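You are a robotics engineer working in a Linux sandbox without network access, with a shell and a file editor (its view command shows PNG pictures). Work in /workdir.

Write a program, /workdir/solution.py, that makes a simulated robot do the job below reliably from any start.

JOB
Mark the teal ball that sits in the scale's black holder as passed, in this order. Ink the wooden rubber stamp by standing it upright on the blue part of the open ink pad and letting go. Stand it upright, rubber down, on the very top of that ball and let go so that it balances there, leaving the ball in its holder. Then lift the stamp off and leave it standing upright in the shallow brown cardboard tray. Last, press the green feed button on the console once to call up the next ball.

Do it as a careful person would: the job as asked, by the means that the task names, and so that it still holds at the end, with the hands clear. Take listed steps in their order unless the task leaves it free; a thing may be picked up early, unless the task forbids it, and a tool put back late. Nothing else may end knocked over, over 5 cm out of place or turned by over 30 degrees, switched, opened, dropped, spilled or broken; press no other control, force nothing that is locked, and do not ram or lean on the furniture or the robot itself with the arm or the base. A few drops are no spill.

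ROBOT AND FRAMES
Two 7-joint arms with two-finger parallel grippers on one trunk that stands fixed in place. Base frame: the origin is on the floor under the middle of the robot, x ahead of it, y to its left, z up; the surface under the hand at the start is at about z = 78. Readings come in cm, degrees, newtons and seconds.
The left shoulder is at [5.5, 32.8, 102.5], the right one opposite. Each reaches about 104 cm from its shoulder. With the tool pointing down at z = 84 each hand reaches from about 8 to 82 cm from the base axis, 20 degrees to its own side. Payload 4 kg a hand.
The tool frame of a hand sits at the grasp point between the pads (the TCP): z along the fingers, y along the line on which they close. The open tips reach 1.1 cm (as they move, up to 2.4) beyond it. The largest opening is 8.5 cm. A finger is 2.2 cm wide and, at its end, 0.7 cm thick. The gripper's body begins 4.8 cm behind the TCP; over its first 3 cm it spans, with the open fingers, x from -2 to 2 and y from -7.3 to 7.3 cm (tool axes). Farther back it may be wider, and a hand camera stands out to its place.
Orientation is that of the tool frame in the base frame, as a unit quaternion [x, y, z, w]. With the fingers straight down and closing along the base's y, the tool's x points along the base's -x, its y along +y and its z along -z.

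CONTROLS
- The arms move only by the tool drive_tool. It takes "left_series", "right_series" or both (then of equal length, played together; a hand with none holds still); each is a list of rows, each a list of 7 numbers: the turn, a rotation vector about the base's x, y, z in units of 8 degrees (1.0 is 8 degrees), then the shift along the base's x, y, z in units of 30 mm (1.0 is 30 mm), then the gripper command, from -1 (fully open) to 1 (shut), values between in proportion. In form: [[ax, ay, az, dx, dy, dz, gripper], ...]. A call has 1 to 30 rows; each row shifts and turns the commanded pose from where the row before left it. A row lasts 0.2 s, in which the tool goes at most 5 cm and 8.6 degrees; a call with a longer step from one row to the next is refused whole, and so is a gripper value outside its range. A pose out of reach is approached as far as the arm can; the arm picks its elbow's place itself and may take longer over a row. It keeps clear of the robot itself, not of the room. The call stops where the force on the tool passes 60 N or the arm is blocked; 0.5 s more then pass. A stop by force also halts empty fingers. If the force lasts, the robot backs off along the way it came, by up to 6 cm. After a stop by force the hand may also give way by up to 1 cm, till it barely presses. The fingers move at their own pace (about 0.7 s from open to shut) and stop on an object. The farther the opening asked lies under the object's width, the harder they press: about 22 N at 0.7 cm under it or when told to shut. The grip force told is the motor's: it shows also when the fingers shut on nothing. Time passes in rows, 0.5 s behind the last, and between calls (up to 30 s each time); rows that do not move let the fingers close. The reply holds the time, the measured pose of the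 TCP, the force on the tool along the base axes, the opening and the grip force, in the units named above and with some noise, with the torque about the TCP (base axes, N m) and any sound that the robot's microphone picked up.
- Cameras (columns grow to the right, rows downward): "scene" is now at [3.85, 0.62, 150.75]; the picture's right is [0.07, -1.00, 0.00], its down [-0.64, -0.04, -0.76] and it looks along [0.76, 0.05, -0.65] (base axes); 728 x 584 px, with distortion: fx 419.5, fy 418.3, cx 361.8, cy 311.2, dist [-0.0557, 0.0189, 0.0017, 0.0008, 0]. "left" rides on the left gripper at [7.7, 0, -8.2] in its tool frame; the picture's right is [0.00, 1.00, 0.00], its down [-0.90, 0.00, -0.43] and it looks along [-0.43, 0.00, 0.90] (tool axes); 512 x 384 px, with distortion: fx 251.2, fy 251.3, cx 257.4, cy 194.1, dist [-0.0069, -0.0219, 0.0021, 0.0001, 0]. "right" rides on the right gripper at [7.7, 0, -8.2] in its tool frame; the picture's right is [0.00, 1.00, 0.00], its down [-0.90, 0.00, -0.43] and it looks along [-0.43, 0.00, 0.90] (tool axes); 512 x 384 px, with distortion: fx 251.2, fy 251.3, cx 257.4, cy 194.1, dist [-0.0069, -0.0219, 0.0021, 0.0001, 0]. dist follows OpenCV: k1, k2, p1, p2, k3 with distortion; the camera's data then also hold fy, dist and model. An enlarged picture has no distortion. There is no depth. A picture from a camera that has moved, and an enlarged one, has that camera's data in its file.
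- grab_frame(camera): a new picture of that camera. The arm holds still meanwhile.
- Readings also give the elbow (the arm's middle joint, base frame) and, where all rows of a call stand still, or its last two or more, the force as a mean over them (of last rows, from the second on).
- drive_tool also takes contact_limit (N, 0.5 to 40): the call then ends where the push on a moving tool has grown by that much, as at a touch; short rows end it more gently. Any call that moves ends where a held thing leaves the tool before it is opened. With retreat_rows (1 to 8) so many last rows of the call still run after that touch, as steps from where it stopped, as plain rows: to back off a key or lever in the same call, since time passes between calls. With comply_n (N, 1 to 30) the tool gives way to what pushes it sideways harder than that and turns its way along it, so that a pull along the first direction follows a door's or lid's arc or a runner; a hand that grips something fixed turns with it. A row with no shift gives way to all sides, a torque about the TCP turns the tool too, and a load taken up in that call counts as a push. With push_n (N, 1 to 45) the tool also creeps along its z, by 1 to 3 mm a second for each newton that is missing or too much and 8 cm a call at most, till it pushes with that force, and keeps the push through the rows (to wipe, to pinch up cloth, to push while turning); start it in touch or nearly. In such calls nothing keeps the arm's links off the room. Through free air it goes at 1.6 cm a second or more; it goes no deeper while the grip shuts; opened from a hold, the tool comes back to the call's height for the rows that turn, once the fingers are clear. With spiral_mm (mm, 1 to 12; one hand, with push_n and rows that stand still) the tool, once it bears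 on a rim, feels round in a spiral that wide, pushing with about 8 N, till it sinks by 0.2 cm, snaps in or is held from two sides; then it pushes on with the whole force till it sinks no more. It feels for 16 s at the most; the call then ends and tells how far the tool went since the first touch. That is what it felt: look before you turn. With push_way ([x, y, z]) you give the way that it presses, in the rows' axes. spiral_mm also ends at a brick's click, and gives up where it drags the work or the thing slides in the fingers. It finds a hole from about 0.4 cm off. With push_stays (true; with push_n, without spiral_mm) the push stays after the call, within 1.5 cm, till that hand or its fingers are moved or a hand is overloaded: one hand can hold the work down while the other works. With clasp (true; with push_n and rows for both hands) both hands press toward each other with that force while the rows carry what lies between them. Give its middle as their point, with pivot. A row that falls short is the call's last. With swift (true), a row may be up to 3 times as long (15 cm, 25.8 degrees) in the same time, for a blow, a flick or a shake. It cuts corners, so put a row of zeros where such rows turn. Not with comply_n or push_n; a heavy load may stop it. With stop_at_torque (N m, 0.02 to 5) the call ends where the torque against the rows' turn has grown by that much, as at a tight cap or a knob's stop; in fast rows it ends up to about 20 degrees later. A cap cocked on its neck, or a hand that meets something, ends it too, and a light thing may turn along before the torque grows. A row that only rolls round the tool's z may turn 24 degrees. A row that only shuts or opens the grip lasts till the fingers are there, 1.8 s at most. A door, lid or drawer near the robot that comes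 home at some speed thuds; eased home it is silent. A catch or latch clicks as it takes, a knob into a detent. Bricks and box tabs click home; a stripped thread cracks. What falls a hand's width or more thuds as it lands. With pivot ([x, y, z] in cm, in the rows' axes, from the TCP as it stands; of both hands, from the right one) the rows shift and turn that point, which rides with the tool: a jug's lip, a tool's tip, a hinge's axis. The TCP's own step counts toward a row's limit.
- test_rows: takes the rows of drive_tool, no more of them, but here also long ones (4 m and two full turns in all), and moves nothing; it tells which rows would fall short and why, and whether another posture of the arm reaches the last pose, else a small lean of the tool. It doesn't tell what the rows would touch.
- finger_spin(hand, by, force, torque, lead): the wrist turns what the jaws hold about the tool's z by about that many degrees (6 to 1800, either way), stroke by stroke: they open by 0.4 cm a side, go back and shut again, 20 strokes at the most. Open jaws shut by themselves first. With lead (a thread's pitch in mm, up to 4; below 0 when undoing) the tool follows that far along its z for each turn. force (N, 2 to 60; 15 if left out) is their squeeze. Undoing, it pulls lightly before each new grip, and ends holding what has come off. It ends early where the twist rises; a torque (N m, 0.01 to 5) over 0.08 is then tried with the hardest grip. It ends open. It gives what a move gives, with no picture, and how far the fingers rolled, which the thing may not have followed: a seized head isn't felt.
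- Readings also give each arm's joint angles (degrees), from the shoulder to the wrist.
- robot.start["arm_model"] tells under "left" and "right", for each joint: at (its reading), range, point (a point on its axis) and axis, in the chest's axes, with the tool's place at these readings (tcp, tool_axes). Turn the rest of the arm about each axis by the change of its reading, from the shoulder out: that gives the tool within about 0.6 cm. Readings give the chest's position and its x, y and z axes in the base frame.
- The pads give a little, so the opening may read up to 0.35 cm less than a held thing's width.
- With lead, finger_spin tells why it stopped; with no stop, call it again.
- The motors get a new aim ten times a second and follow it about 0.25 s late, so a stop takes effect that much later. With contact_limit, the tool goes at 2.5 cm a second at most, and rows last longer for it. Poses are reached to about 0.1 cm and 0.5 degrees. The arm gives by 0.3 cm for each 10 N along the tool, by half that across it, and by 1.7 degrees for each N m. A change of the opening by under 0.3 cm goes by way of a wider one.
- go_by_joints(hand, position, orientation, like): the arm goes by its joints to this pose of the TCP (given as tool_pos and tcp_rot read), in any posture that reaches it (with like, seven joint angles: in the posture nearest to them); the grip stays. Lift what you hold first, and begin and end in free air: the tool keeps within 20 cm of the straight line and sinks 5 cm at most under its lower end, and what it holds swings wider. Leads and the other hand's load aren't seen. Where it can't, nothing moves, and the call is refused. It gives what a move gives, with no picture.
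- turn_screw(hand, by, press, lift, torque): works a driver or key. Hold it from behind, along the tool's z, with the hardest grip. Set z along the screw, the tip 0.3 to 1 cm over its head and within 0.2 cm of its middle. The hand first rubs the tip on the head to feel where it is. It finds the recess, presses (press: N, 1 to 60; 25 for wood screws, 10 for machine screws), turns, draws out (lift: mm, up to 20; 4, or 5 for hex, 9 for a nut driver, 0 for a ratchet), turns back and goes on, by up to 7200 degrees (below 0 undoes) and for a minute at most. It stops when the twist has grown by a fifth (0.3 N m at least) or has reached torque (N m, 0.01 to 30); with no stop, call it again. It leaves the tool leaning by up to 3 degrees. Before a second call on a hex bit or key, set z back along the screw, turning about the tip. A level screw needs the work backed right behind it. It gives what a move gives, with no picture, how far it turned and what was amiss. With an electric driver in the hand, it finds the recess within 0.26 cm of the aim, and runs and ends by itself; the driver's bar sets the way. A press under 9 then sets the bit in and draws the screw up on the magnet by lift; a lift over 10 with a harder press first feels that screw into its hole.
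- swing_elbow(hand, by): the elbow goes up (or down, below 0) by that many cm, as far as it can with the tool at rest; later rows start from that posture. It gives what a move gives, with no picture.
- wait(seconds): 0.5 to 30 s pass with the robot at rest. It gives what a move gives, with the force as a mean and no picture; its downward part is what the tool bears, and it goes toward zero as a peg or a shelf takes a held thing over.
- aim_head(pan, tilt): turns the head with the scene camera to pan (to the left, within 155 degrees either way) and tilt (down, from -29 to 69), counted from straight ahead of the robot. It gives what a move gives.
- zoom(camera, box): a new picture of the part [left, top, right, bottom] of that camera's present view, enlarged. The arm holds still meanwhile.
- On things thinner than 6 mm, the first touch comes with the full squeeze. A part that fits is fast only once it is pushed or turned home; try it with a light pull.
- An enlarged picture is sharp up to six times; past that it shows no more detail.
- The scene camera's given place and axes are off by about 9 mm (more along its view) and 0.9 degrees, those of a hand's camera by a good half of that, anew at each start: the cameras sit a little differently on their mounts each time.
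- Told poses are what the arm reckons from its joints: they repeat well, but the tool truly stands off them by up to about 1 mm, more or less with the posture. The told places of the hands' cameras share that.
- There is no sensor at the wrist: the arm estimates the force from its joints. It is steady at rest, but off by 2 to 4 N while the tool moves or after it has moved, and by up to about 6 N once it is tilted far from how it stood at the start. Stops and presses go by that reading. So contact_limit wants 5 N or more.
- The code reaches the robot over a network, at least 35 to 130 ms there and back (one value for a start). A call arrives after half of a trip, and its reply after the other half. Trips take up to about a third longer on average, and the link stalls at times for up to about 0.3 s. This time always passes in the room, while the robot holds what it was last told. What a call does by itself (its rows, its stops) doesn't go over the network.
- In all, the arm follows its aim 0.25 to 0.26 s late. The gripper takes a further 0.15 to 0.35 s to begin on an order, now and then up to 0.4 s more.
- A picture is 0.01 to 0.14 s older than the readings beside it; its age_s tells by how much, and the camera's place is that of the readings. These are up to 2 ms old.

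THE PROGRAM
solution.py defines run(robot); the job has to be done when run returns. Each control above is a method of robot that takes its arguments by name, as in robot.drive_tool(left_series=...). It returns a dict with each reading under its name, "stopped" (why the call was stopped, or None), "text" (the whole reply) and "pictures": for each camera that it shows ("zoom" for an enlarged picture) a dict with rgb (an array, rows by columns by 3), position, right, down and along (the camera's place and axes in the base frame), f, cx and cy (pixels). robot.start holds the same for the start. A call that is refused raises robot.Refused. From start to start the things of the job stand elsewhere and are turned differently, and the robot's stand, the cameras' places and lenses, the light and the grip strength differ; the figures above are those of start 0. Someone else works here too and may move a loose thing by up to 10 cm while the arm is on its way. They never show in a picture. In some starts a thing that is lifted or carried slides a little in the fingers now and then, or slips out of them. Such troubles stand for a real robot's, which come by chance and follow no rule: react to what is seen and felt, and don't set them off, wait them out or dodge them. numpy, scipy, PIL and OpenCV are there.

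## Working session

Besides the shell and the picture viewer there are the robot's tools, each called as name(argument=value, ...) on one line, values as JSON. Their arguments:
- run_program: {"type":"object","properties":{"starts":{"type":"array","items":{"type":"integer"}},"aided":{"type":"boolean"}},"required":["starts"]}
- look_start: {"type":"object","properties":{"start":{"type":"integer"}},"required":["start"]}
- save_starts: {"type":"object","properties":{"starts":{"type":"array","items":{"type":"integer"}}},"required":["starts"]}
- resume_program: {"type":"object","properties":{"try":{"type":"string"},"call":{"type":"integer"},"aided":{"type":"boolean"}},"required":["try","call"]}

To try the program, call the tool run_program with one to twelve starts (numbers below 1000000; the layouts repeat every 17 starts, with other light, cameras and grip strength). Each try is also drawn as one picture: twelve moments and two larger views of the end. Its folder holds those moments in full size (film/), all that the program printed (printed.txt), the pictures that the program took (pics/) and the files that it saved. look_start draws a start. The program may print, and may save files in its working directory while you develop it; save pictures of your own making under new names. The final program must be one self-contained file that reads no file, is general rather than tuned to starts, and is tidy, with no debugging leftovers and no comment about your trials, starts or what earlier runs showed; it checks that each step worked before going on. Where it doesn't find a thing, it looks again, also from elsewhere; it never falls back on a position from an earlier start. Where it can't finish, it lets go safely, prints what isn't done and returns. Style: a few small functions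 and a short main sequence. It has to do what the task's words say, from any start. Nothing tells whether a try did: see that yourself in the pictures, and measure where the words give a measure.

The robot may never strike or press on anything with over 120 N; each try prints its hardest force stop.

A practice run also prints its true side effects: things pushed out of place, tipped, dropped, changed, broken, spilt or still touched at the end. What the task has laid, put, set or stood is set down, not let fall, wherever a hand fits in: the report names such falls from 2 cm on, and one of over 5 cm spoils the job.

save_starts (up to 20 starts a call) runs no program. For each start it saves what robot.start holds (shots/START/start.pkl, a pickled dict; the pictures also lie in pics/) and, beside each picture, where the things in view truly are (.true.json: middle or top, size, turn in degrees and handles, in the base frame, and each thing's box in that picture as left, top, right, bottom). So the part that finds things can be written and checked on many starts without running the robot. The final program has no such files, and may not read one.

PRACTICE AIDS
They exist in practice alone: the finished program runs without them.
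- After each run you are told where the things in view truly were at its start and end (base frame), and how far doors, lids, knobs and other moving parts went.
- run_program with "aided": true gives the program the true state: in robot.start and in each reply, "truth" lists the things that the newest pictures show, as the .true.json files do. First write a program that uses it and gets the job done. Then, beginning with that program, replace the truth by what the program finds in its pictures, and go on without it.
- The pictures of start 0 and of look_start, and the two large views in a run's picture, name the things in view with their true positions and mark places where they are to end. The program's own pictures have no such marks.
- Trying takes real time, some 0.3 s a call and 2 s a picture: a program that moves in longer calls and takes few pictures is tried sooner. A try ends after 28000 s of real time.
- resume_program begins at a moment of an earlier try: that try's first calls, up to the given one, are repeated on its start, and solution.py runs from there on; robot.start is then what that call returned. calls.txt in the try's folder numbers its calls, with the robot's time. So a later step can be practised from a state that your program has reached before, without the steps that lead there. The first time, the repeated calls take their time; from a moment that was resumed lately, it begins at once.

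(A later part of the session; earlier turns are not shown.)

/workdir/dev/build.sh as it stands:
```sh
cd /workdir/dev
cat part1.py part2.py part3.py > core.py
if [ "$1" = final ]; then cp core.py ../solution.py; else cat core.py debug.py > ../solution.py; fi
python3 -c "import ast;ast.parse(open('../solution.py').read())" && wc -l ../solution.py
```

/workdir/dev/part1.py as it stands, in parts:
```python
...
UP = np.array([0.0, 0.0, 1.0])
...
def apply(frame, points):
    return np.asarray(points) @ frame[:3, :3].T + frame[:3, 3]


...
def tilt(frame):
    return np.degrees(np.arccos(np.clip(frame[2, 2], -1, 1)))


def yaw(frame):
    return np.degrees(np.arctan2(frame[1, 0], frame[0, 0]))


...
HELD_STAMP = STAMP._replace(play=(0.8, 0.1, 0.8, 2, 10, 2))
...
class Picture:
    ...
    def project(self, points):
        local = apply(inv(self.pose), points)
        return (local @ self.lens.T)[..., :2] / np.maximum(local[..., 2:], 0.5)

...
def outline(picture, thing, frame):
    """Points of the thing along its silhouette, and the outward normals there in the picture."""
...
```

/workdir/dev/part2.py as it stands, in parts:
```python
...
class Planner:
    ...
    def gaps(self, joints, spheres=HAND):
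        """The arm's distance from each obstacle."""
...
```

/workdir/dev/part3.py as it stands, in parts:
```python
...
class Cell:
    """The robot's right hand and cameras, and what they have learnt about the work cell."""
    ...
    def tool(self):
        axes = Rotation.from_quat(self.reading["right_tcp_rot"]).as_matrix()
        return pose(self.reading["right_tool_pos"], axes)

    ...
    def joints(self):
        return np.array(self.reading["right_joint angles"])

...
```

```bash
cd /workdir; cat dev/debug.py; cat dev/util.py; cat dev/kin.py; cat dev/mont.py
```

```text
# ---- DEBUG HOOKS (dev build only)
np.set_printoptions(precision=2, suppress=True, linewidth=220)
import time as _time
_call, _look, _track, _fit, _sight, _run = Cell.call, Cell.look, track, fit, Cell.sight_ball, run
_S = {"n": 0, "truth": {}, "last": None}
def _dcall(self, control, **a):
    _S["n"] += 1
    try:
        return _call(self, control, **a)
    finally:
        r = self.reading; _S["tool"] = self.tool; _S["cast"] = self.casts["right"]
        for t in reversed(r.get("truth") or []): _S["truth"][t["name"]] = t
        if control not in ("grab_frame", "zoom"):
            g = self.planner.gaps(self.joints) if self.ball is not None else np.zeros(1)
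            ex = ("like", np.round(self.joints - a["like"]).astype(int)) if "like" in a else (a.get("contact_limit", ""),)
            print(_S["n"], control[:5], r["time"], self.tool[:3, 3], self.joints.round().astype(int), "gap %.1f@%d" % (g.min(), g.argmin()), "F", r["right_wrist_force"], "w", r["right_width"], *ex, r["stopped"] or "", r.get("heard", ""))
Cell.call = _dcall
def _err(name, f):
    key = {"stamp": "rubber stamp", "ink pad": "ink pad", "tray": "box lid"}[name]
    t = _S["truth"].get(key)
    if f is None or t is None: return ""
    if name == "stamp": return "err %s yaw %.0f/%s tilt %s" % (apply(f, 3.7 * UP) - t["centre"], yaw(f), t.get("yaw"), t.get("tilt"))
    return "err %s yaw %.0f/%s" % (f[:2, 3] - t["top"][:2], yaw(f), t.get("yaw"))
def fit(*a, **k):
    r = _fit(*a, **k); _S["last"] = r
    return r
def track(picture, thing, guess, spread, about=None):
    _S["last"] = None
    f = _track(picture, thing, guess, spread, about); l = _S["last"]
    print("   ", _S["n"], "track", thing.name, "OK" if f is not None else "LOST", "" if l is None else "iou %.2f at %s d %s tilt %.1f" % (l[1], l[0][:3, 3], (l[0] - guess)[:3, 3], tilt(l[0])), _err(thing.name, f))
    import pickle, zlib
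    open("trk_%03d.pkz" % _S["n"], "wb").write(zlib.compress(pickle.dumps(dict(rgb=picture.rgb, lens=picture.lens, pose=picture.pose, hidden=picture.hidden, cast=_S.get("cast"), guess=guess, spread=spread, about=about, thing=thing.name, truth=dict(_S["truth"]), tool=_S.get("tool"), found=f)), 1))
    if l is not None:
        im = picture.rgb[:, :, ::-1].copy(); im[picture.hidden] //= 2
        d = picture.draw(thing.parts, l[0]); im[d & grown(~d, 1)] = (0, 255, 0)
        m = picture.masks[thing.colour]; im[m & grown(~m, 1)] = (0, 0, 255)
        cv2.imwrite("dbg_%03d.jpg" % _S["n"], im)
    return f
_detect = detect
def detect(picture, thing, ball):
    f = _detect(picture, thing, ball)
    print("   ", _S["n"], "detect", thing.name, None if f is None else "%s tilt %.0f" % (f[:3, 3], tilt(f)), _err(thing.name, f))
    return f
def _dsight(self, reach):
    ok = _sight(self, reach); t = _S["truth"].get("soccer ball")
    c = self.correction
    print("   ", _S["n"], "ball", ok, self.ball, "" if t is None else self.ball - t["centre"], "corr", c[:3, 3], Rotation.from_matrix(c[:3, :3]).as_rotvec(degrees=True),
          "res", np.array([norm(apply(a @ c, b) - self.ball) for a, b in self.sightings]))
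    return ok
Cell.sight_ball = _dsight
_so = shows_outline
def shows_outline(picture, thing, frame):
    drawn = picture.draw(thing.parts, frame)
    rim = drawn & grown(~drawn, 1) & ~picture.hidden
    edges = cv2.Canny(cv2.GaussianBlur(picture.rgb, (0, 0), 1.5), 8, 16) > 0
    print("   ", _S["n"], "outline %.2f" % ((grown(edges, 5) & rim).sum() / rim.sum()))
    im = picture.rgb[:, :, ::-1].copy(); im[rim] = (0, 255, 0); im[edges] = (0, 0, 255); cv2.imwrite("dbg_%03d.jpg" % _S["n"], im)
    return _so(picture, thing, frame)
def run(robot):
    import io, sys
    t = _time.process_time(); out = sys.stdout; sys.stdout = buf = io.StringIO()
    try:
        _run(robot)
    finally:
        sys.stdout = out; open("log.txt", "w").write(buf.getvalue())
        print("\n".join(l[:150] for l in buf.getvalue().splitlines() if l and not l[0].isdigit() and l[0] != " "))
        print("cpu %.0f" % (_time.process_time() - t))
import sys,json,glob,pickle,zlib,cv2,numpy as np
sys.path.insert(0,'/workdir/dev')
import core as C
np.set_printoptions(precision=2,suppress=True,linewidth=200)
def data(f):
    d=json.load(open(f[:-4]+'.json'));d['rgb']=cv2.imread(f)[:,:,::-1].copy();return d
def cast(run,cam):
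    return np.median(C.chroma(data(f'{run}/pics/000_{cam}.png')['rgb']),axis=(0,1))
def pic(f):
    run=f.rsplit('/',2)[0]
    return C.Picture(data(f),cast(run,'scene' if 'scene' in f else 'right'))
def truth(s):
    T={}
    for t in json.load(open(f'/workdir/shots/{s%17}/pics/000_scene.true.json'))['things']:T.setdefault(t['name'],t)
    return T
def topdown(p,ball,z=78,xr=(-50,15),yr=(-22,78),k=10):
    X,Y=np.meshgrid(np.arange(xr[1],xr[0],-1/k),np.arange(yr[1],yr[0],-1/k),indexing='ij')
    uv=p.project(np.dstack([X+ball[0],Y+ball[1],0*X+z])).astype(np.float32)
    im=cv2.remap(p.rgb[:,:,::-1],uv[...,0],uv[...,1],cv2.INTER_LINEAR)
    for x in range(xr[0],xr[1]+1):
        if x%10==0: r=int((xr[1]-x)*k);im[min(r,len(im)-1),::4]=(0,255,255);cv2.putText(im,str(x),(0,r-2),0,.45,(0,255,255))
    for y in range(yr[0],yr[1]+1):
        if y%10==0: c=int((yr[1]-y)*k);im[::4,min(c,im.shape[1]-1)]=(0,255,255);cv2.putText(im,str(y),(c+2,12),0,.45,(0,255,255))
    return im
def trk(f): return pickle.loads(zlib.decompress(open(f,'rb').read()))
def trkpic(d):
    L=d['lens'];P=d['pose']
    p=C.Picture(dict(rgb=d['rgb'],f=L[0,0],fy=L[1,1],cx=L[0,2],cy=L[1,2],position=P[:3,3],right=P[:3,0],down=P[:3,1],along=P[:3,2]),d['cast'])
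    p.hidden|=d['hidden'];return p
THING={'stamp':C.STAMP,'ink pad':C.PAD,'tray':C.TRAY};KEY={'stamp':'rubber stamp','ink pad':'ink pad','tray':'box lid'}
def err(name,f,T):
    t=T.get(KEY[name])
    if f is None or t is None:return np.full(5,np.nan)
    if name=='stamp':return np.r_[C.apply(f,3.7*C.UP)-t['centre'],(C.yaw(f)-t['yaw']+90)%180-90,C.tilt(f)-t['tilt']]
    m=360 if name=='ink pad' else 90
    return np.r_[f[:2,3]-t['top'][:2],0,(C.yaw(f)-t['yaw']+m/2)%m-m/2,0]
def show(p,thing,f,crop=True):
    im=p.rgb[:,:,::-1].copy();im[p.hidden]//=2
    if f is not None:
        pts,n=C.outline(p,thing,f);px=p.project(C.apply(f,pts))
        for q,m in zip(px,n):cv2.circle(im,tuple(np.round(q).astype(int)),1,(0,255,0),-1)
    return im
from common import *
from scipy.spatial.transform import Rotation as Rot
from scipy.optimize import least_squares
class Arm:
    def __init__(s,start,hand):
        m=start['arm_model'][hand];o=np.array(start['chest position'])
        s.at=np.array(m['at']);s.P=np.array(m['point'])+o;s.A=np.array(m['axis']);s.A/=np.linalg.norm(s.A,axis=1)[:,None]
        s.tcp=np.array(m['tcp'])+o;s.R=Rot.from_matrix(np.array(m['tool_axes']).T).as_matrix();s.rng=np.array(m['range'])
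    def fk(s,q):
        R=np.eye(3);t=np.zeros(3);pts=[]
        Rs=Rot.from_rotvec(s.A*np.radians(np.array(q)-s.at)[:,None]).as_matrix()
        for p,r in zip(s.P,Rs):
            pts.append(R@p+t);t=t+R@(p-r@p);R=R@r
        return R@s.tcp+t,R@s.R,np.array(pts)
    def ik(s,p,R,q0,w=0.01):
        q0=np.clip(q0,s.rng[:,0]+1,s.rng[:,1]-1)
        def res(q):
            P,RR,pts=s.fk(q)
            return np.r_[P-p,30*Rot.from_matrix(RR@R.T).as_rotvec(),w*(q-q0)]
        r=least_squares(res,q0,bounds=s.rng.T)
        return r.x,np.linalg.norm(r.fun[:6])
def ori(h,p,roll=0):
    h,p=np.radians([h,p])
    z=np.array([np.cos(p)*np.cos(h),np.cos(p)*np.sin(h),-np.sin(p)])
    y=np.array([np.sin(h),-np.cos(h),0]);return np.c_[np.cross(y,z),y,z]@Rot.from_euler('z',roll,degrees=True).as_matrix()
def spheres(arm,q):
    P,R,pts=arm.fk(q);S=[]
    for a,b,r in((pts[1],pts[3],5.2),(pts[3],pts[5],4.8),(pts[5],pts[6],4.6),(pts[6],P-7*R[:,2],4.2)):
        for t in np.linspace(0,1,9):S.append([*(a+t*(b-a)),r])
    S.append([*pts[3],7.5]);S.append([*pts[5],6.5])
    for l,r in(([7.7,0,-9],3),([0,5.3,-6],2.2),([0,-5.3,-6],2.2),([0,4.6,0],1.5),([0,-4.6,0],1.5),([5.5,3,-16],2.5),([5.5,-3,-16],2.5)):S.append([*(P+R@l),r])
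    return np.array(S)
def clear(arm,q,ball):
    S=spheres(arm,q);c,r=S[:,:3],S[:,3]
    px,py=ball[0]-35.5,ball[1]-15
    dpost=np.hypot(np.maximum(abs(c[:,0]-px)-2,0),np.maximum(abs(c[:,1]-py)-2,0))-r
    dpane=np.hypot(np.maximum(px-c[:,0],0),c[:,1]-py)-r
    dball=np.linalg.norm(c-ball,axis=1)-11-r
    dmast=np.hypot(c[:,0]+2,c[:,1])-3-r
    dhead=np.linalg.norm(c-[0,0,150],axis=1)-8-r
    return np.array([min(dpost.min(),dpane.min()),dball.min(),dmast.min(),dhead.min()])
def truth(s):
    T={}
    for t in json.load(open(f'/workdir/shots/{s}/pics/000_scene.true.json'))['things']:T.setdefault(t['name'],t)
    return T
def start(s):return pickle.load(open(f'/workdir/shots/{s}/start.pkl','rb'))
if __name__=='__main__':
    print(ori(180,90))
    for s in (0,1,6,11,15,3):
        d=start(s);a=Arm(d,'right');T=truth(s);ball=np.array(T['soccer ball']['centre'])
        q=np.array(d['right_joint angles']);print(s,'start',q,clear(a,q,ball))
        q=np.array([-50,20,0,110,60,50,-60.])
        def az(p):return np.degrees(np.arctan2(p[1]+33,p[0]-6))
        st=np.array(T['rubber stamp']['centre'])+[0,0,2.3];pad=np.array(T['ink pad']['top'])+[0,0,6];tray=np.array(T['box lid']['top'])+[0,0,6];bt=np.array(T['feed button']['handles'][0])
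        for n,p,h,pi in(('stamp',st,-40,60),('pad',pad,-40,60),('pad',pad,50,60),('pad',pad,-100,60),('pad25',pad,az(pad)-40,25),('ball',ball+[0,0,19],az(ball)-30,25),('tray',tray,az(tray)-30,25),('button',bt,az(bt)-10,50)):
            w=p-31*ori(h,pi)[:,2]
            best=None
            for j5 in(-90,90):
                q0=np.array([-az(w),25,0,110,j5,50,-j5/1.5]);q,e=a.ik(p,ori(h,pi),q0)
                print('   ',n,round(h),q.round(0),'%.2f'%e,clear(a,q,ball).round(0),a.fk(q)[2][3].round(0))
import sys,cv2,numpy as np
out=sys.argv[1];n=int(sys.argv[2]);w=int(sys.argv[3]);L=[]
for f in sys.argv[4:]:
    im=cv2.imread(f);im=cv2.resize(im,(w,int(im.shape[0]*w/im.shape[1])),interpolation=cv2.INTER_AREA if w<im.shape[1] else cv2.INTER_CUBIC)
    cv2.putText(im,'/'.join(f.split('/')[1::2])[-34:],(5,16),0,.5,(0,0,255),1);L.append(im)
h=max(i.shape[0] for i in L);L=[np.pad(i,((0,h-i.shape[0]),(0,0),(0,0))) for i in L]
while len(L)%n:L.append(L[0]*0)
cv2.imwrite(out,np.vstack([np.hstack(L[i:i+n]) for i in range(0,len(L),n)]))
```

```bash
cd /workdir; cat > dev/debug.py <<'EOF'


# ---- DEBUG HOOKS (dev build only)
np.set_printoptions(precision=2, suppress=True, linewidth=220)
import time as _time
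_call, _seek, _like, _sight, _run = Cell.call, seek, likeness, Cell.sight_ball, run
_S = {"n": 0, "truth": {}, "scores": [], "cell": None}
def _dcall(self, control, **a):
    _S["n"] += 1; _S["cell"] = self
    try:
        return _call(self, control, **a)
    finally:
        r = self.reading; _S["tool"] = self.tool; _S["cast"] = self.casts["right"]
        for t in reversed(r.get("truth") or []): _S["truth"][t["name"]] = t
        if control not in ("grab_frame", "zoom"):
            g = self.planner.gaps(self.joints) if self.ball is not None else np.zeros(1)
            ex = ("like", int(abs(self.joints - a["like"]).max())) if "like" in a else (a.get("contact_limit", ""),)
            print(_S["n"], control[:5], r["time"], self.tool[:3, 3], self.joints.round().astype(int), "gap %.1f@%d" % (g.min(), g.argmin()), "F", r["right_wrist_force"], "w", r["right_width"], *ex, r["stopped"] or "", r.get("heard", ""))
Cell.call = _dcall
def _err(name, f):
    key = {"stamp": "rubber stamp", "ink pad": "ink pad", "tray": "box lid"}[name]
    t = _S["truth"].get(key)
    if f is None or t is None: return ""
    if name == "stamp": return "err %s yaw %.0f/%s tilt %s" % (apply(f, 3.7 * UP) - t["centre"], yaw(f), t.get("yaw"), t.get("tilt"))
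    return "err %s yaw %.0f/%s" % (f[:2, 3] - t["top"][:2], yaw(f), t.get("yaw"))
def likeness(picture, thing, frame, edges, in_view):
    s = _like(picture, thing, frame, edges, in_view); _S["scores"].append((s, frame)); return s
def seek(picture, thing, guesses, shifts, axes=np.eye(3), in_view=0.2, least=0.55):
    _S["scores"] = []; t0 = _time.process_time()
    f = _seek(picture, thing, guesses, shifts, axes, in_view, least)
    s, l = max(_S["scores"], key=lambda a: a[0], default=(0, None))
    kind = "held" if thing is HELD_STAMP else "detect" if in_view == 1 else "track"
    print("   ", _S["n"], kind, thing.name, "OK" if f is not None else "LOST", "%.2f" % s, "" if l is None else "at %s d %s tilt %.1f" % (l[:3, 3], (l - guesses[len(guesses) // 2])[:3, 3] if kind != "detect" else "", tilt(l)), _err(thing.name, l), "cpu %.1f" % (_time.process_time() - t0))
    import pickle, zlib
    c = _S["cell"]
    open("trk_%03d_%s.pkz" % (_S["n"], kind), "wb").write(zlib.compress(pickle.dumps(dict(rgb=picture.rgb, lens=picture.lens, pose=picture.pose, hidden=picture.hidden, masks=picture.masks, cast=_S.get("cast"), guesses=guesses, shifts=shifts, axes=axes, in_view=in_view, least=least, kind=kind, thing=thing.name, truth=dict(_S["truth"]), tool=_S.get("tool"), found=f, ball=c.ball)), 1))
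    im = picture.rgb[:, :, ::-1].copy(); im[picture.hidden] //= 2
    if l is not None:
        for q in picture.project(apply(l, outline(picture, thing, l)[0])):
            cv2.circle(im, tuple(np.clip(np.round(q), -999, 9999).astype(int).tolist()), 1, (0, 255, 0) if f is not None else (0, 0, 255), -1)
    cv2.putText(im, "%s %s %.2f" % (kind, thing.name, s), (5, 36), 0, 0.5, (0, 255, 255))
    cv2.imwrite("dbg_%03d.jpg" % _S["n"], im)
    return f
def _dsight(self, reach):
    ok = _sight(self, reach); t = _S["truth"].get("soccer ball")
    c = self.correction
    print("   ", _S["n"], "ball", ok, self.ball, "" if t is None else self.ball - t["centre"], "corr", c[:3, 3], Rotation.from_matrix(c[:3, :3]).as_rotvec(degrees=True),
          "res", np.array([norm(apply(a @ c, b) - self.ball) for a, b in self.sightings]))
    return ok
Cell.sight_ball = _dsight
_button = detect_button
def detect_button(picture):
    f = _button(picture); t = _S["truth"].get("feed button")
    print("   ", _S["n"], "button", None if f is None else f[:3, 3], "" if f is None or t is None else f[:3, 3] - t["handles"][0])
    return f
_choose = choose_grip
def choose_grip(cell, spots, way):
    t0 = _time.process_time(); tool, opening, posture = _choose(cell, spots, way); z = tool[:3, 2]
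    print("   ", _S["n"], "grip heading %.0f pitch %.0f" % (np.degrees(np.arctan2(z[1], z[0])), -np.degrees(np.arcsin(z[2]))), "x_z %.2f" % tool[2, 0], "in stamp", (inv(cell.places["stamp"]) @ tool)[:3, 3], opening, "cpu %.1f" % (_time.process_time() - t0))
    return tool, opening, posture
def _named(f):
    def g(cell, *a, **k):
        print("  >>", _S["n"], f.__name__); return f(cell, *a, **k)
    g.__name__ = f.__name__
    return g
for _n in "get_ready calibrate ink_stamp mark_ball stow_stamp press_feed free_hand pick_up hold_over set_down".split():
    globals()[_n] = _named(globals()[_n])
def run(robot):
    import io, sys
    t = _time.process_time(); out = sys.stdout; sys.stdout = buf = io.StringIO()
    try:
        _run(robot)
    finally:
        sys.stdout = out; open("log.txt", "w").write(buf.getvalue())
        print("\n".join(l[:150] for l in buf.getvalue().splitlines() if l and not l[0].isdigit() and l[0] != " "))
        print("cpu %.0f" % (_time.process_time() - t))
EOF
sh dev/build.sh; cat dev/pr.sh; cat dev/summ.py | head -30; ls runs
```

```text
1122 ../solution.py
grep -v -E '^(left|right|chest|head|time)' $1/printed.txt | sed -e "s/{'name': 'rubber stamp', //; s/'size': \[5.8, 3.0, 7.4\], //; s/, 'box.*//; s/  */ /g; s/\[\]//" | uniq
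import pickle,json,numpy as np,cv2
ims=[];il=[];ir=[]
for s in range(17):
    d=pickle.load(open(f'shots/{s}/start.pkl','rb'))
    t=json.load(open(f'shots/{s}/pics/000_scene.true.json'))['things']
    print(s,'L',d['left_tool_pos'],'R',d['right_tool_pos'],d['head pan, tilt'],d['chest position'],d['pictures']['scene']['position'])
    for x in t:
        if x['name']=='index card':continue
        print('    ',{k:v for k,v in x.items() if k not in('box','moves','axis','now','shut_open','handles')})
    for L,c in((ims,'scene'),(il,'left'),(ir,'right')):
        im=d['pictures'][c]['rgb'][:,:,::-1].copy()
        cv2.putText(im,str(s),(10,30),0,1,(0,0,255),2);L.append(im)
def mont(L,n,name):
    while len(L)%n:L=L+[L[0]*0]
    cv2.imwrite(name,np.vstack([np.hstack(L[i:i+n]) for i in range(0,len(L),n)]))
mont(ims[:6],3,'dev/m0.png');mont(ims[6:12],3,'dev/m1.png');mont(ims[12:],3,'dev/m2.png')
mont(il,4,'dev/ml.png');mont(ir,4,'dev/mr.png')
002_start0
003_start0
004_start0
005_start0
006_start0
007_start0
008_start1
008_start15
008_start3
008_start6
008_start9
009_start1
009_start3
009_start6
```

run_program(starts=[0], aided=true)

```text
start 0: the program ran to its end; ended at 177 s after 107 calls; force stops 0; side effects: none; picture: runs/010_start0/film.png
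truly, at the start (base frame, cm): rubber stamp middle [50.4, -8.3, 81.7], turned 115.0 degrees; ink pad top [57.1, 4.2, 79.4], turned 13.0 degrees; soccer ball middle [79.8, -16.9, 113.0], turned -90.0 degrees; box lid top [52.9, 34.0, 78.4], turned -90.0 degrees; feed button middle [75.8, 18.5, 83.9], slid to -0.0 (shut 0.0, open 0.4); index card middle [53.0, -48.0, 78.1], turned -87.0 degrees; box lid middle [52.9, 34.0, 80.0], turned -90.0 degrees; index card middle [53.0, -65.0, 78.1], turned -92.0 degrees
truly, at the end (base frame, cm): rubber stamp middle [52.7, 34.2, 82.1], turned -105.0 degrees; ink pad top [57.1, 4.2, 79.4], turned 13.0 degrees; soccer ball middle [79.8, -16.9, 113.0], turned -90.0 degrees; box lid top [52.9, 34.0, 78.4], turned -90.0 degrees; feed button middle [75.8, 18.5, 83.9], slid to -0.0 (shut 0.0, open 0.4); reset button middle [75.8, 13.8, 83.9], slid to -0.0 (shut 0.0, open 0.4); tare button middle [75.8, 9.1, 83.9], slid to -0.0 (shut 0.0, open 0.4); main switch middle [76.6, 25.5, 84.5], turned to 90.0 degrees (shut 0.0, open 90.0); calibrate button middle [75.8, 4.4, 83.9], slid to -0.0 (shut 0.0, open 0.4); emergency stop middle [82.9, 0.5, 85.9], slid to 0.0 (shut 0.0, open 0.8); air valve lever middle [79.1, 37.0, 84.0], turned to 90.0 degrees (shut 0.0, open 90.0); ink pad middle [56.3, 7.7, 78.8], turned 13.0 degrees; box lid middle [52.9, 34.0, 80.0], turned -90.0 degrees; ball stand middle [100.0, 22.0, 79.4], turned -90.0 degrees; scale ball holder middle [79.9, -16.9, 100.5], slid to 0.06 (shut -0.1, open 0.4); test weight middle [86.9, 45.5, 80.9], turned -90.0 degrees
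truly, parts that move: feed button slides from 0 (shut) to 4 (open) mm: -0 at the start, -0 to 4 on the way, -0 at the end; scale ball holder slides from -1 (shut) to 4 (open) mm: 0.6 at the start, 0.6 to 0.7 on the way, 0.6 at the end; calibrate button slides from 0 (shut) to 4 (open) mm: -0 at the start, -0 to -0 on the way, -0 at the end; emergency stop slides from 0 (shut) to 8 (open) mm: 0 at the start, 0 to 0 on the way, 0 at the end; tare button slides from 0 (shut) to 4 (open) mm: -0 at the start, -0 to -0 on the way, -0 at the end; reset button slides from 0 (shut) to 4 (open) mm: -0 at the start, -0 to -0 on the way, -0 at the end; main switch turns from 0 (shut) to 90 (open) degrees: 90 at the start, 90 to 90 on the way, 90 at the end; air valve lever turns from 0 (shut) to 90 (open) degrees: 90 at the start, 90 to 90 on the way, 90 at the end

cpu 17
```

```bash
cd /workdir; cut -c1-190 runs/010_start0/log.txt
```

```text
  >> 0 get_ready
2 drive 3.9 [ 47.23 -48.56 112.93] [  12   21   51   72  -16   95 -144] gap 6.1@5 F [0.0, -0.3, 0.3] w 8.52   
3 drive 5.6 [ 47.23 -48.55 112.93] [  12   21   51   72  -16   95 -144] gap 6.1@5 F [-0.2, -0.1, 0.4] w 5.4   
4 drive 7.8 [ 27.42 -48.52 112.93] [  21  -12   44   99    9   90 -157] gap 16.4@5 F [-0.8, 1.4, 1.0] w 5.43   
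  >> 4 calibrate
5 go_by 11.0 [ 33.89 -29.93 119.12] [  34  -11    2   94   24   93 -131] gap 5.4@5 F [0.3, -1.9, 1.0] w 5.43 like 1  
6 go_by 13.2 [ 39.69 -14.55 126.53] [  42   -2  -19   84   42   90 -104] gap 5.6@2 F [0.4, -0.6, 3.3] w 5.43 like 4  
7 go_by 15.6 [ 56.88  -9.73 133.46] [ 31  14 -27  67  63  80 -72] gap 12.4@2 F [-0.2, 0.1, 2.4] w 5.4 like 3  
    9 ball True [ 79.72 -16.7  113.25] [-0.08  0.2   0.25] corr [0. 0. 0.] [0. 0. 0.] res [0.]
10 go_by 18.7 [ 52.17  -8.72 128.23] [ 31   6 -30  92  70  71 -39] gap 8.4@2 F [-0.7, -0.6, 2.5] w 5.43 like 0  
    11 ball True [ 79.62 -16.78 113.16] [-0.18  0.12  0.16] corr [0.07 0.06 0.04] [-0.06  0.05  0.01] res [0.01 0.01]
12 go_by 21.0 [ 62.99  -7.01 120.43] [ 36  32 -28  74  85  88 -54] gap 10.2@13 F [-1.6, 2.2, 4.0] w 5.43 like 2  
    13 ball True [ 79.66 -16.76 113.15] [-0.14  0.14  0.15] corr [-0.01  0.16  0.09] [0.1  0.12 0.02] res [0.01 0.03 0.03]
14 go_by 24.2 [ 52.48   9.89 101.51] [ 40  30 -20  84  44  48 -42] gap 11.5@2 F [-0.6, 1.2, 0.7] w 5.43 like 1  
15 go_by 27.0 [ 45.6   23.55 103.48] [ 42  28 -16  95   8   9 -34] gap 10.7@2 F [-0.7, 2.1, -0.8] w 5.43 like 3  
16 go_by 29.8 [ 55.99  17.68 112.74] [ 47  25  -6 105 -34 -30 -22] gap 8.8@2 F [-2.3, 1.3, 0.9] w 5.43 like 0  
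17 go_by 32.7 [ 59.73 -11.95 115.19] [ 50  23   0 115 -74 -69 -10] gap 7.9@2 F [-1.4, -1.0, 3.4] w 5.43 like 0  
    18 ball True [ 79.74 -16.79 113.03] [-0.06  0.11  0.03] corr [-0.14  0.12  0.23] [ 0.05  0.26 -0.02] res [0.04 0.02 0.04 0.04]
19 go_by 35.9 [ 63.2  -16.62 118.7 ] [  32   20  -14   91 -103  -68   32] gap 5.9@13 F [-1.6, 0.3, 4.0] w 5.43 like 0  
20 go_by 38.8 [ 64.55 -14.3  126.79] [  14   18  -29   66 -132  -68   73] gap 8.9@6 F [0.2, -0.2, 2.1] w 5.43 like 0  
    21 ball True [ 79.79 -16.82 113.02] [-0.01  0.08  0.02] corr [-0.13  0.11  0.28] [ 0.07  0.27 -0.02] res [0.04 0.01 0.04 0.04 0.02]
  >> 21 ink_stamp
    22 detect tray LOST 0.01 at [74.34 18.58 78.41] d  tilt 0.0 err [ 21.44 -15.42] yaw -0/-90.0 cpu 0.2
    23 detect tray OK 0.96 at [56.32 34.93 78.43] d  tilt 0.1 err [3.42 0.93] yaw -1/-90.0 cpu 0.6
24 go_by 43.5 [ 42.95  24.29 103.47] [  45   33  -33   82 -124  -44  117] gap 10.7@2 F [-1.2, 1.7, 1.5] w 5.43 like 2  
    25 detect tray OK 0.89 at [52.79 34.03 78.38] d  tilt 0.0 err [-0.11  0.03] yaw -0/-90.0 cpu 0.4
    26 detect ink pad LOST 0.49 at [56.95  4.22 79.4 ] d  tilt 0.0 err [-0.15  0.02] yaw 12/13.0 cpu 0.4
    27 detect ink pad OK 0.91 at [60.31  4.74 79.4 ] d  tilt 0.0 err [3.21 0.54] yaw 12/13.0 cpu 1.4
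28 go_by 48.6 [ 50.36   3.89 108.16] [  28   27  -34   75 -143  -69  118] gap 12.7@5 F [-1.1, -0.3, 1.7] w 5.43 like 4  
    29 detect ink pad OK 0.97 at [57.12  4.11 79.32] d  tilt 0.1 err [ 0.02 -0.09] yaw 13/13.0 cpu 0.6
  >> 29 pick_up
    30 detect stamp LOST 0.47 at [50.18 -8.35 78.38] d  tilt 2.4 err [-0.12  0.07  0.38] yaw 113/115.0 tilt 0 cpu 2.9
    31 detect stamp OK 0.89 at [53.34 -7.9  77.99] d  tilt 0.7 err [ 2.91  0.36 -0.01] yaw 112/115.0 tilt 0 cpu 4.1
32 go_by 58.9 [ 43.79  -5.03 106.74] [  28   17  -31   91 -145  -71   95] gap 13.1@2 F [-0.2, 0.9, 1.9] w 5.43 like 0  
    33 detect stamp OK 0.91 at [50.37 -8.33 77.81] d  tilt 0.3 err [-0.05 -0.02 -0.19] yaw 115/115.0 tilt 0 cpu 0.5
    33 grip heading -65 pitch 60 x_z 0.50 in stamp [-0.  -0.   5.7] 5.4 cpu 8.0
34 go_by 62.8 [49.2  -5.95 93.16] [  46   40   -3   78 -150  -77   55] gap 12.6@2 F [-0.5, -0.4, 4.0] w 5.43 like 3  
    35 track stamp OK 0.94 at [50.33 -8.25 77.92] d [-0.04  0.09  0.11] tilt 0.2 err [-0.07  0.04 -0.08] yaw 115/115.0 tilt 0 cpu 0.1
36 drive 66.0 [49.86 -7.36 87.46] [  45   44   -4   83 -148  -70   51] gap 9.3@13 F [0.2, 1.1, 4.0] w 5.43 15  
    37 track stamp OK 0.91 at [50.35 -8.27 77.96] d [ 0.02 -0.03  0.04] tilt 0.3 err [-0.06  0.02 -0.04] yaw 115/115.0 tilt 0 cpu 0.1
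38 drive 68.4 [50.36 -8.34 83.61] [  45   47   -2   85 -147  -64   50] gap 5.7@0 F [-1.0, -0.1, 2.4] w 5.43 15  
39 drive 70.1 [50.37 -8.27 83.63] [  45   47   -2   85 -147  -64   50] gap 5.7@0 F [-1.4, 0.0, 2.5] w 2.92   
40 drive 71.3 [50.38 -8.28 88.68] [  44   43   -4   83 -147  -70   53] gap 10.7@0 F [0.2, -1.5, 1.2] w 2.92   
    41 held stamp OK 0.91 at [50.34 -8.25 83.15] d [-0.02  0.03  0.14] tilt 0.6 err [-0.07  0.01  0.05] yaw 115/115.0 tilt 0 cpu 0.1
42 go_by 74.5 [54.48  4.16 94.52] [  30   37  -30   89 -124  -52   95] gap 9.4@5 F [-0.5, 0.3, 1.7] w 2.92 like 0  
    43 track ink pad OK 0.94 at [57.04  4.14 79.33] d [-0.08  0.04  0.01] tilt 0.1 err [-0.06 -0.06] yaw 12/13.0 cpu 0.1
  >> 43 hold_over
44 drive 76.2 [57.02  4.14 86.8 ] [  31   44  -26   90 -116  -45   88] gap 7.6@13 F [-0.5, 0.4, 2.5] w 2.92   
    45 held stamp OK 0.93 at [57.1   4.1  81.04] d [ 0.1   0.02 -0.23] tilt 1.3 err [-0.08 -0.12 -0.16] yaw 180/-180.0 tilt 0 cpu 0.1
  >> 45 set_down
46 drive 77.8 [57.08  4.23 85.73] [  30   46  -27   89 -117  -45   90] gap 6.5@13 F [-0.5, 0.3, 0.5] w 2.92 10  
47 drive 80.9 [57.11  4.32 85.05] [  30   46  -26   89 -116  -44   89] gap 5.8@13 F [-0.3, 0.6, 1.1] w 2.92 5 stopped in row 12 (right hand): the force on the tool changed by as much as was 
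48 drive 82.5 [57.11  4.32 85.05] [  30   46  -26   89 -116  -44   88] gap 5.8@13 F [0.4, 0.1, 0.4] w 5.43   
49 drive 84.1 [54.63  4.25 94.72] [  28   38  -33   87 -125  -54   97] gap 8.4@5 F [-0.7, 0.2, 1.6] w 5.43   
50 wait 86.3 [54.61  4.3  94.69] [  28   38  -33   87 -125  -54   97] gap 8.4@5 F [-1.2, 0.4, 2.4] w 5.43   
    51 track stamp OK 0.95 at [57.06  4.25 79.31] d [ 0.01 -0.02  0.02] tilt 0.1 err [-0.04 -0.06 -0.09] yaw -179/-179.0 tilt 0 cpu 0.1
    52 track ink pad OK 0.84 at [57.2   4.05 79.39] d [ 0.16 -0.09  0.06] tilt 0.0 err [ 0.1  -0.15] yaw 14/13.0 cpu 0.1
  >> 52 mark_ball
  >> 52 pick_up
    52 grip heading -29 pitch 27 x_z 0.89 in stamp [-0.  -0.   5.7] 5.4 cpu 0.3
53 go_by 89.6 [54.15  4.19 90.92] [  47   45  -18   82 -119  -66   74] gap 11.1@13 F [-0.2, -0.8, 4.0] w 5.43 like 1  
54 go_by 91.7 [52.45  6.79 93.55] [  66   53   -2   77 -114  -78   51] gap 10.5@1 F [0.5, -0.4, 4.8] w 5.43 like 1  
    55 track stamp OK 0.93 at [57.26  4.09 79.03] d [ 0.2  -0.15 -0.28] tilt 0.9 err [ 0.17 -0.15 -0.37] yaw 179/-179.0 tilt 0 cpu 0.1
56 drive 95.0 [55.54  5.08 88.09] [  64   58    0   78 -111  -73   46] gap 8.1@13 F [-0.7, 0.2, 3.8] w 5.43 15  
    57 track stamp OK 0.95 at [57.17  4.18 79.17] d [-0.08  0.08  0.14] tilt 0.4 err [ 0.1  -0.13 -0.23] yaw -180/-179.0 tilt 0 cpu 0.1
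58 drive 97.5 [57.17  4.21 84.87] [  62   61    0   78 -109  -70   44] gap 5.0@13 F [0.5, -0.1, 4.1] w 5.43 15  
59 drive 99.6 [57.16  4.22 84.9 ] [  62   61    0   78 -109  -70   44] gap 5.0@13 F [0.9, 0.2, 3.8] w 2.92   
60 drive 100.9 [57.22  4.17 89.9 ] [  61   56   -1   78 -110  -72   49] gap 10.0@13 F [-0.1, 0.8, 3.7] w 2.92   
    61 held stamp OK 0.93 at [57.12  4.18 84.04] d [-0.1   0.05 -0.13] tilt 1.8 err [ 0.03 -0.17 -0.36] yaw -180/-179.0 tilt 0 cpu 0.1
62 go_by 103.0 [ 58.14  -1.3  105.03] [  56   38   -2   80 -115  -75   69] gap 8.2@2 F [-1.7, 1.0, 4.7] w 2.92 like 1  
63 go_by 104.8 [ 59.21  -6.48 118.73] [  50   23   -3   78 -118  -73   89] gap 7.9@2 F [-0.1, 0.1, 3.4] w 2.92 like 2  
64 go_by 106.7 [ 60.33 -11.82 133.85] [  42   11   -5   73 -120  -67  109] gap 11.9@2 F [-0.9, -0.7, 3.9] w 2.92 like 4  
    65 ball True [ 79.79 -16.82 113.01] [-0.01  0.08  0.01] corr [-0.12  0.08  0.28] [0.02 0.25 0.05] res [0.05 0.01 0.04 0.04 0.02 0.04]
  >> 65 hold_over
66 drive 109.4 [ 79.71 -16.77 131.83] [  25   30   -3   48 -132  -55  128] gap 2.7@9 F [-0.8, -0.1, 3.6] w 2.92   
    67 held stamp OK 0.93 at [ 79.79 -16.8  126.16] d [ 0.01 -0.    0.19] tilt 0.6 err [ 0.06 -0.11 -0.24] yaw -165/-164.0 tilt 2 cpu 0.1
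  >> 67 set_down
68 drive 111.2 [ 79.77 -16.75 130.43] [  25   30   -3   50 -131  -54  126] gap 2.3@9 F [0.5, 0.6, 1.7] w 2.92 10  
69 drive 114.8 [ 79.66 -16.75 129.41] [  26   30   -1   53 -130  -52  124] gap 2.4@9 F [0.1, 0.1, 3.3] w 2.92 5 stopped in row 15 (right hand): the force on the tool changed by as much as wa
70 drive 116.2 [ 79.77 -16.75 129.37] [  26   30   -2   52 -131  -53  125] gap 2.3@9 F [-0.2, -0.3, 2.7] w 5.49   
71 drive 118.7 [ 74.54 -15.39 137.73] [  28   27   -5   43 -132  -64  132] gap 9.3@9 F [-1.5, -0.4, 4.1] w 5.49   
72 wait 120.9 [ 74.53 -15.4  137.78] [  28   27   -5   43 -132  -64  132] gap 9.4@9 F [-0.6, 0.3, 3.8] w 5.49   
    73 track stamp OK 0.92 at [ 79.95 -16.93 123.48] d [ 0.23 -0.11 -0.26] tilt 1.2 err [ 0.22 -0.06 -0.52] yaw -167/-165.0 tilt 1 cpu 0.1
  >> 73 stow_stamp
  >> 73 pick_up
    73 grip heading -17 pitch 26 x_z 0.90 in stamp [0.  0.  5.7] 5.4 cpu 0.0
74 go_by 122.3 [ 74.86 -15.33 137.61] [  30   30   -4   38 -131  -69  132] gap 9.0@9 F [-0.9, -0.8, 3.8] w 5.49 like 4  
    75 track stamp OK 0.91 at [ 79.93 -16.99 123.47] d [-0.02 -0.05 -0.01] tilt 1.4 err [ 0.2  -0.1  -0.54] yaw -167/-165.0 tilt 1 cpu 0.1
76 drive 126.3 [ 77.9  -16.15 132.7 ] [  27   31   -4   45 -129  -61  127] gap 4.0@9 F [-0.8, 0.3, 4.2] w 5.49 15  
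    77 track stamp OK 0.93 at [ 79.81 -16.92 123.68] d [-0.12  0.07  0.21] tilt 1.0 err [ 0.08 -0.06 -0.32] yaw -166/-165.0 tilt 1 cpu 0.1
78 drive 128.9 [ 79.76 -16.86 129.21] [  26   32   -4   50 -128  -56  123] gap 2.3@9 F [-1.1, -0.8, 3.9] w 5.49 15  
79 drive 130.4 [ 79.71 -16.87 129.34] [  26   32   -4   50 -128  -56  123] gap 2.3@9 F [-1.3, -1.2, 3.6] w 2.92   
80 drive 133.4 [ 60.63 -10.9  133.35] [  43   14   -5   69 -119  -71  109] gap 11.2@2 F [0.2, 0.7, 2.4] w 2.92   
    81 held stamp OK 0.96 at [ 60.67 -10.96 127.93] d [-0.1  -0.02  0.25] tilt 0.8 err [ 0.03 -0.03 -0.07] yaw -166/-165.0 tilt 1 cpu 0.1
82 go_by 135.7 [ 56.27   1.1  119.02] [  48   21  -17   90 -100  -68   89] gap 8.7@2 F [0.0, 0.7, 2.3] w 2.92 like 0  
83 go_by 137.8 [ 53.02  16.05 106.92] [ 48  34 -26  99 -75 -58  70] gap 9.8@2 F [-0.9, 1.7, 3.8] w 2.92 like 1  
84 go_by 140.2 [49.03 30.44 92.29] [ 46  51 -27  95 -43 -40  47] gap 10.8@14 F [-0.8, 1.2, 0.9] w 2.92 like 2  
    85 track tray OK 0.98 at [52.76 34.01 78.38] d [-0.03 -0.01 -0.  ] tilt 0.0 err [-0.14  0.01] yaw -0/-90.0 cpu 0.1
  >> 85 hold_over
86 drive 141.9 [52.68 34.01 85.8 ] [ 47  62 -25  84 -40 -39  47] gap 5.9@14 F [-2.3, 4.1, 0.5] w 2.92   
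    87 held stamp OK 0.91 at [52.67 33.94 80.25] d [ 0.   -0.06 -0.14] tilt 2.0 err [-0.01 -0.17 -0.15] yaw -105/-105.0 tilt 1 cpu 0.1
  >> 87 set_down
88 drive 143.7 [52.92 34.31 84.69] [ 48  62 -24  81 -44 -37  51] gap 5.4@14 F [-2.2, 1.6, 1.6] w 2.92 10  
89 drive 147.2 [52.9  34.31 83.86] [ 48  63 -24  81 -43 -37  50] gap 4.7@14 F [-0.3, 1.5, 2.2] w 2.92 5 stopped in row 14 (right hand): the force on the tool changed by as much as was asked;
90 drive 148.7 [52.9  34.31 83.85] [ 48  63 -24  81 -43 -37  50] gap 4.6@14 F [-0.1, 1.8, 1.8] w 5.49   
91 drive 150.3 [49.2  30.76 92.41] [ 48  50 -25  92 -50 -37  52] gap 11.2@14 F [-2.4, -0.3, 0.9] w 5.49   
92 wait 152.5 [49.16 30.8  92.45] [ 48  50 -25  92 -50 -37  52] gap 11.1@14 F [-2.5, -0.6, 0.7] w 5.49   
    93 track stamp OK 0.79 at [53.28 34.59 77.08] d [ 0.51  0.53 -1.24] tilt 3.1 err [ 0.39  0.41 -1.33] yaw -106/-105.0 tilt 0 cpu 0.1
    94 track tray OK 0.98 at [52.76 34.03 78.38] d [0.   0.01 0.  ] tilt 0.0 err [-0.14  0.03] yaw -0/-90.0 cpu 0.1
  >> 94 press_feed
    95 button None 
    96 button [79.42 18.98 84.3 ] [3.62 0.48 0.  ]
97 go_by 156.2 [ 57.9   10.99 104.19] [ 32  30 -28  97 -89 -37  79] gap 12.3@5 F [0.3, 1.6, 0.3] w 5.49 like 2  
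    98 button [75.61 18.44 84.3 ] [-0.19 -0.06 -0.  ]
99 go_by 158.9 [71.06 17.07 95.95] [  32   55  -32   59 -110  -46  113] gap 8.4@5 F [0.2, 1.3, 1.5] w 5.43 like 1  
    100 button None 
101 drive 161.1 [71.05 17.07 96.01] [  32   55  -32   59 -110  -46  113] gap 8.4@5 F [-0.3, 1.4, 1.8] w 0.0   
102 drive 165.4 [74.77 18.2  87.78] [  33   65  -30   52 -106  -41  112] gap 3.7@10 F [-1.4, 1.8, 2.1] w 0.0 15  
103 drive 171.2 [74.79 18.22 86.31] [  33   66  -29   53 -105  -40  110] gap 2.0@10 F [-1.1, -0.8, 8.3] w 0.0 14  click, thud
104 drive 172.8 [74.7  18.18 88.36] [  32   65  -31   52 -107  -42  113] gap 4.2@10 F [-0.7, 1.1, 3.3] w 0.0   
105 drive 174.3 [71.11 17.03 95.86] [  32   55  -31   59 -110  -45  113] gap 8.5@5 F [0.6, 0.8, 3.1] w 0.0   
106 drive 176.9 [71.09 17.06 95.85] [  32   55  -31   59 -110  -45  112] gap 8.5@5 F [-0.4, -0.4, 3.6] w 5.43   
```

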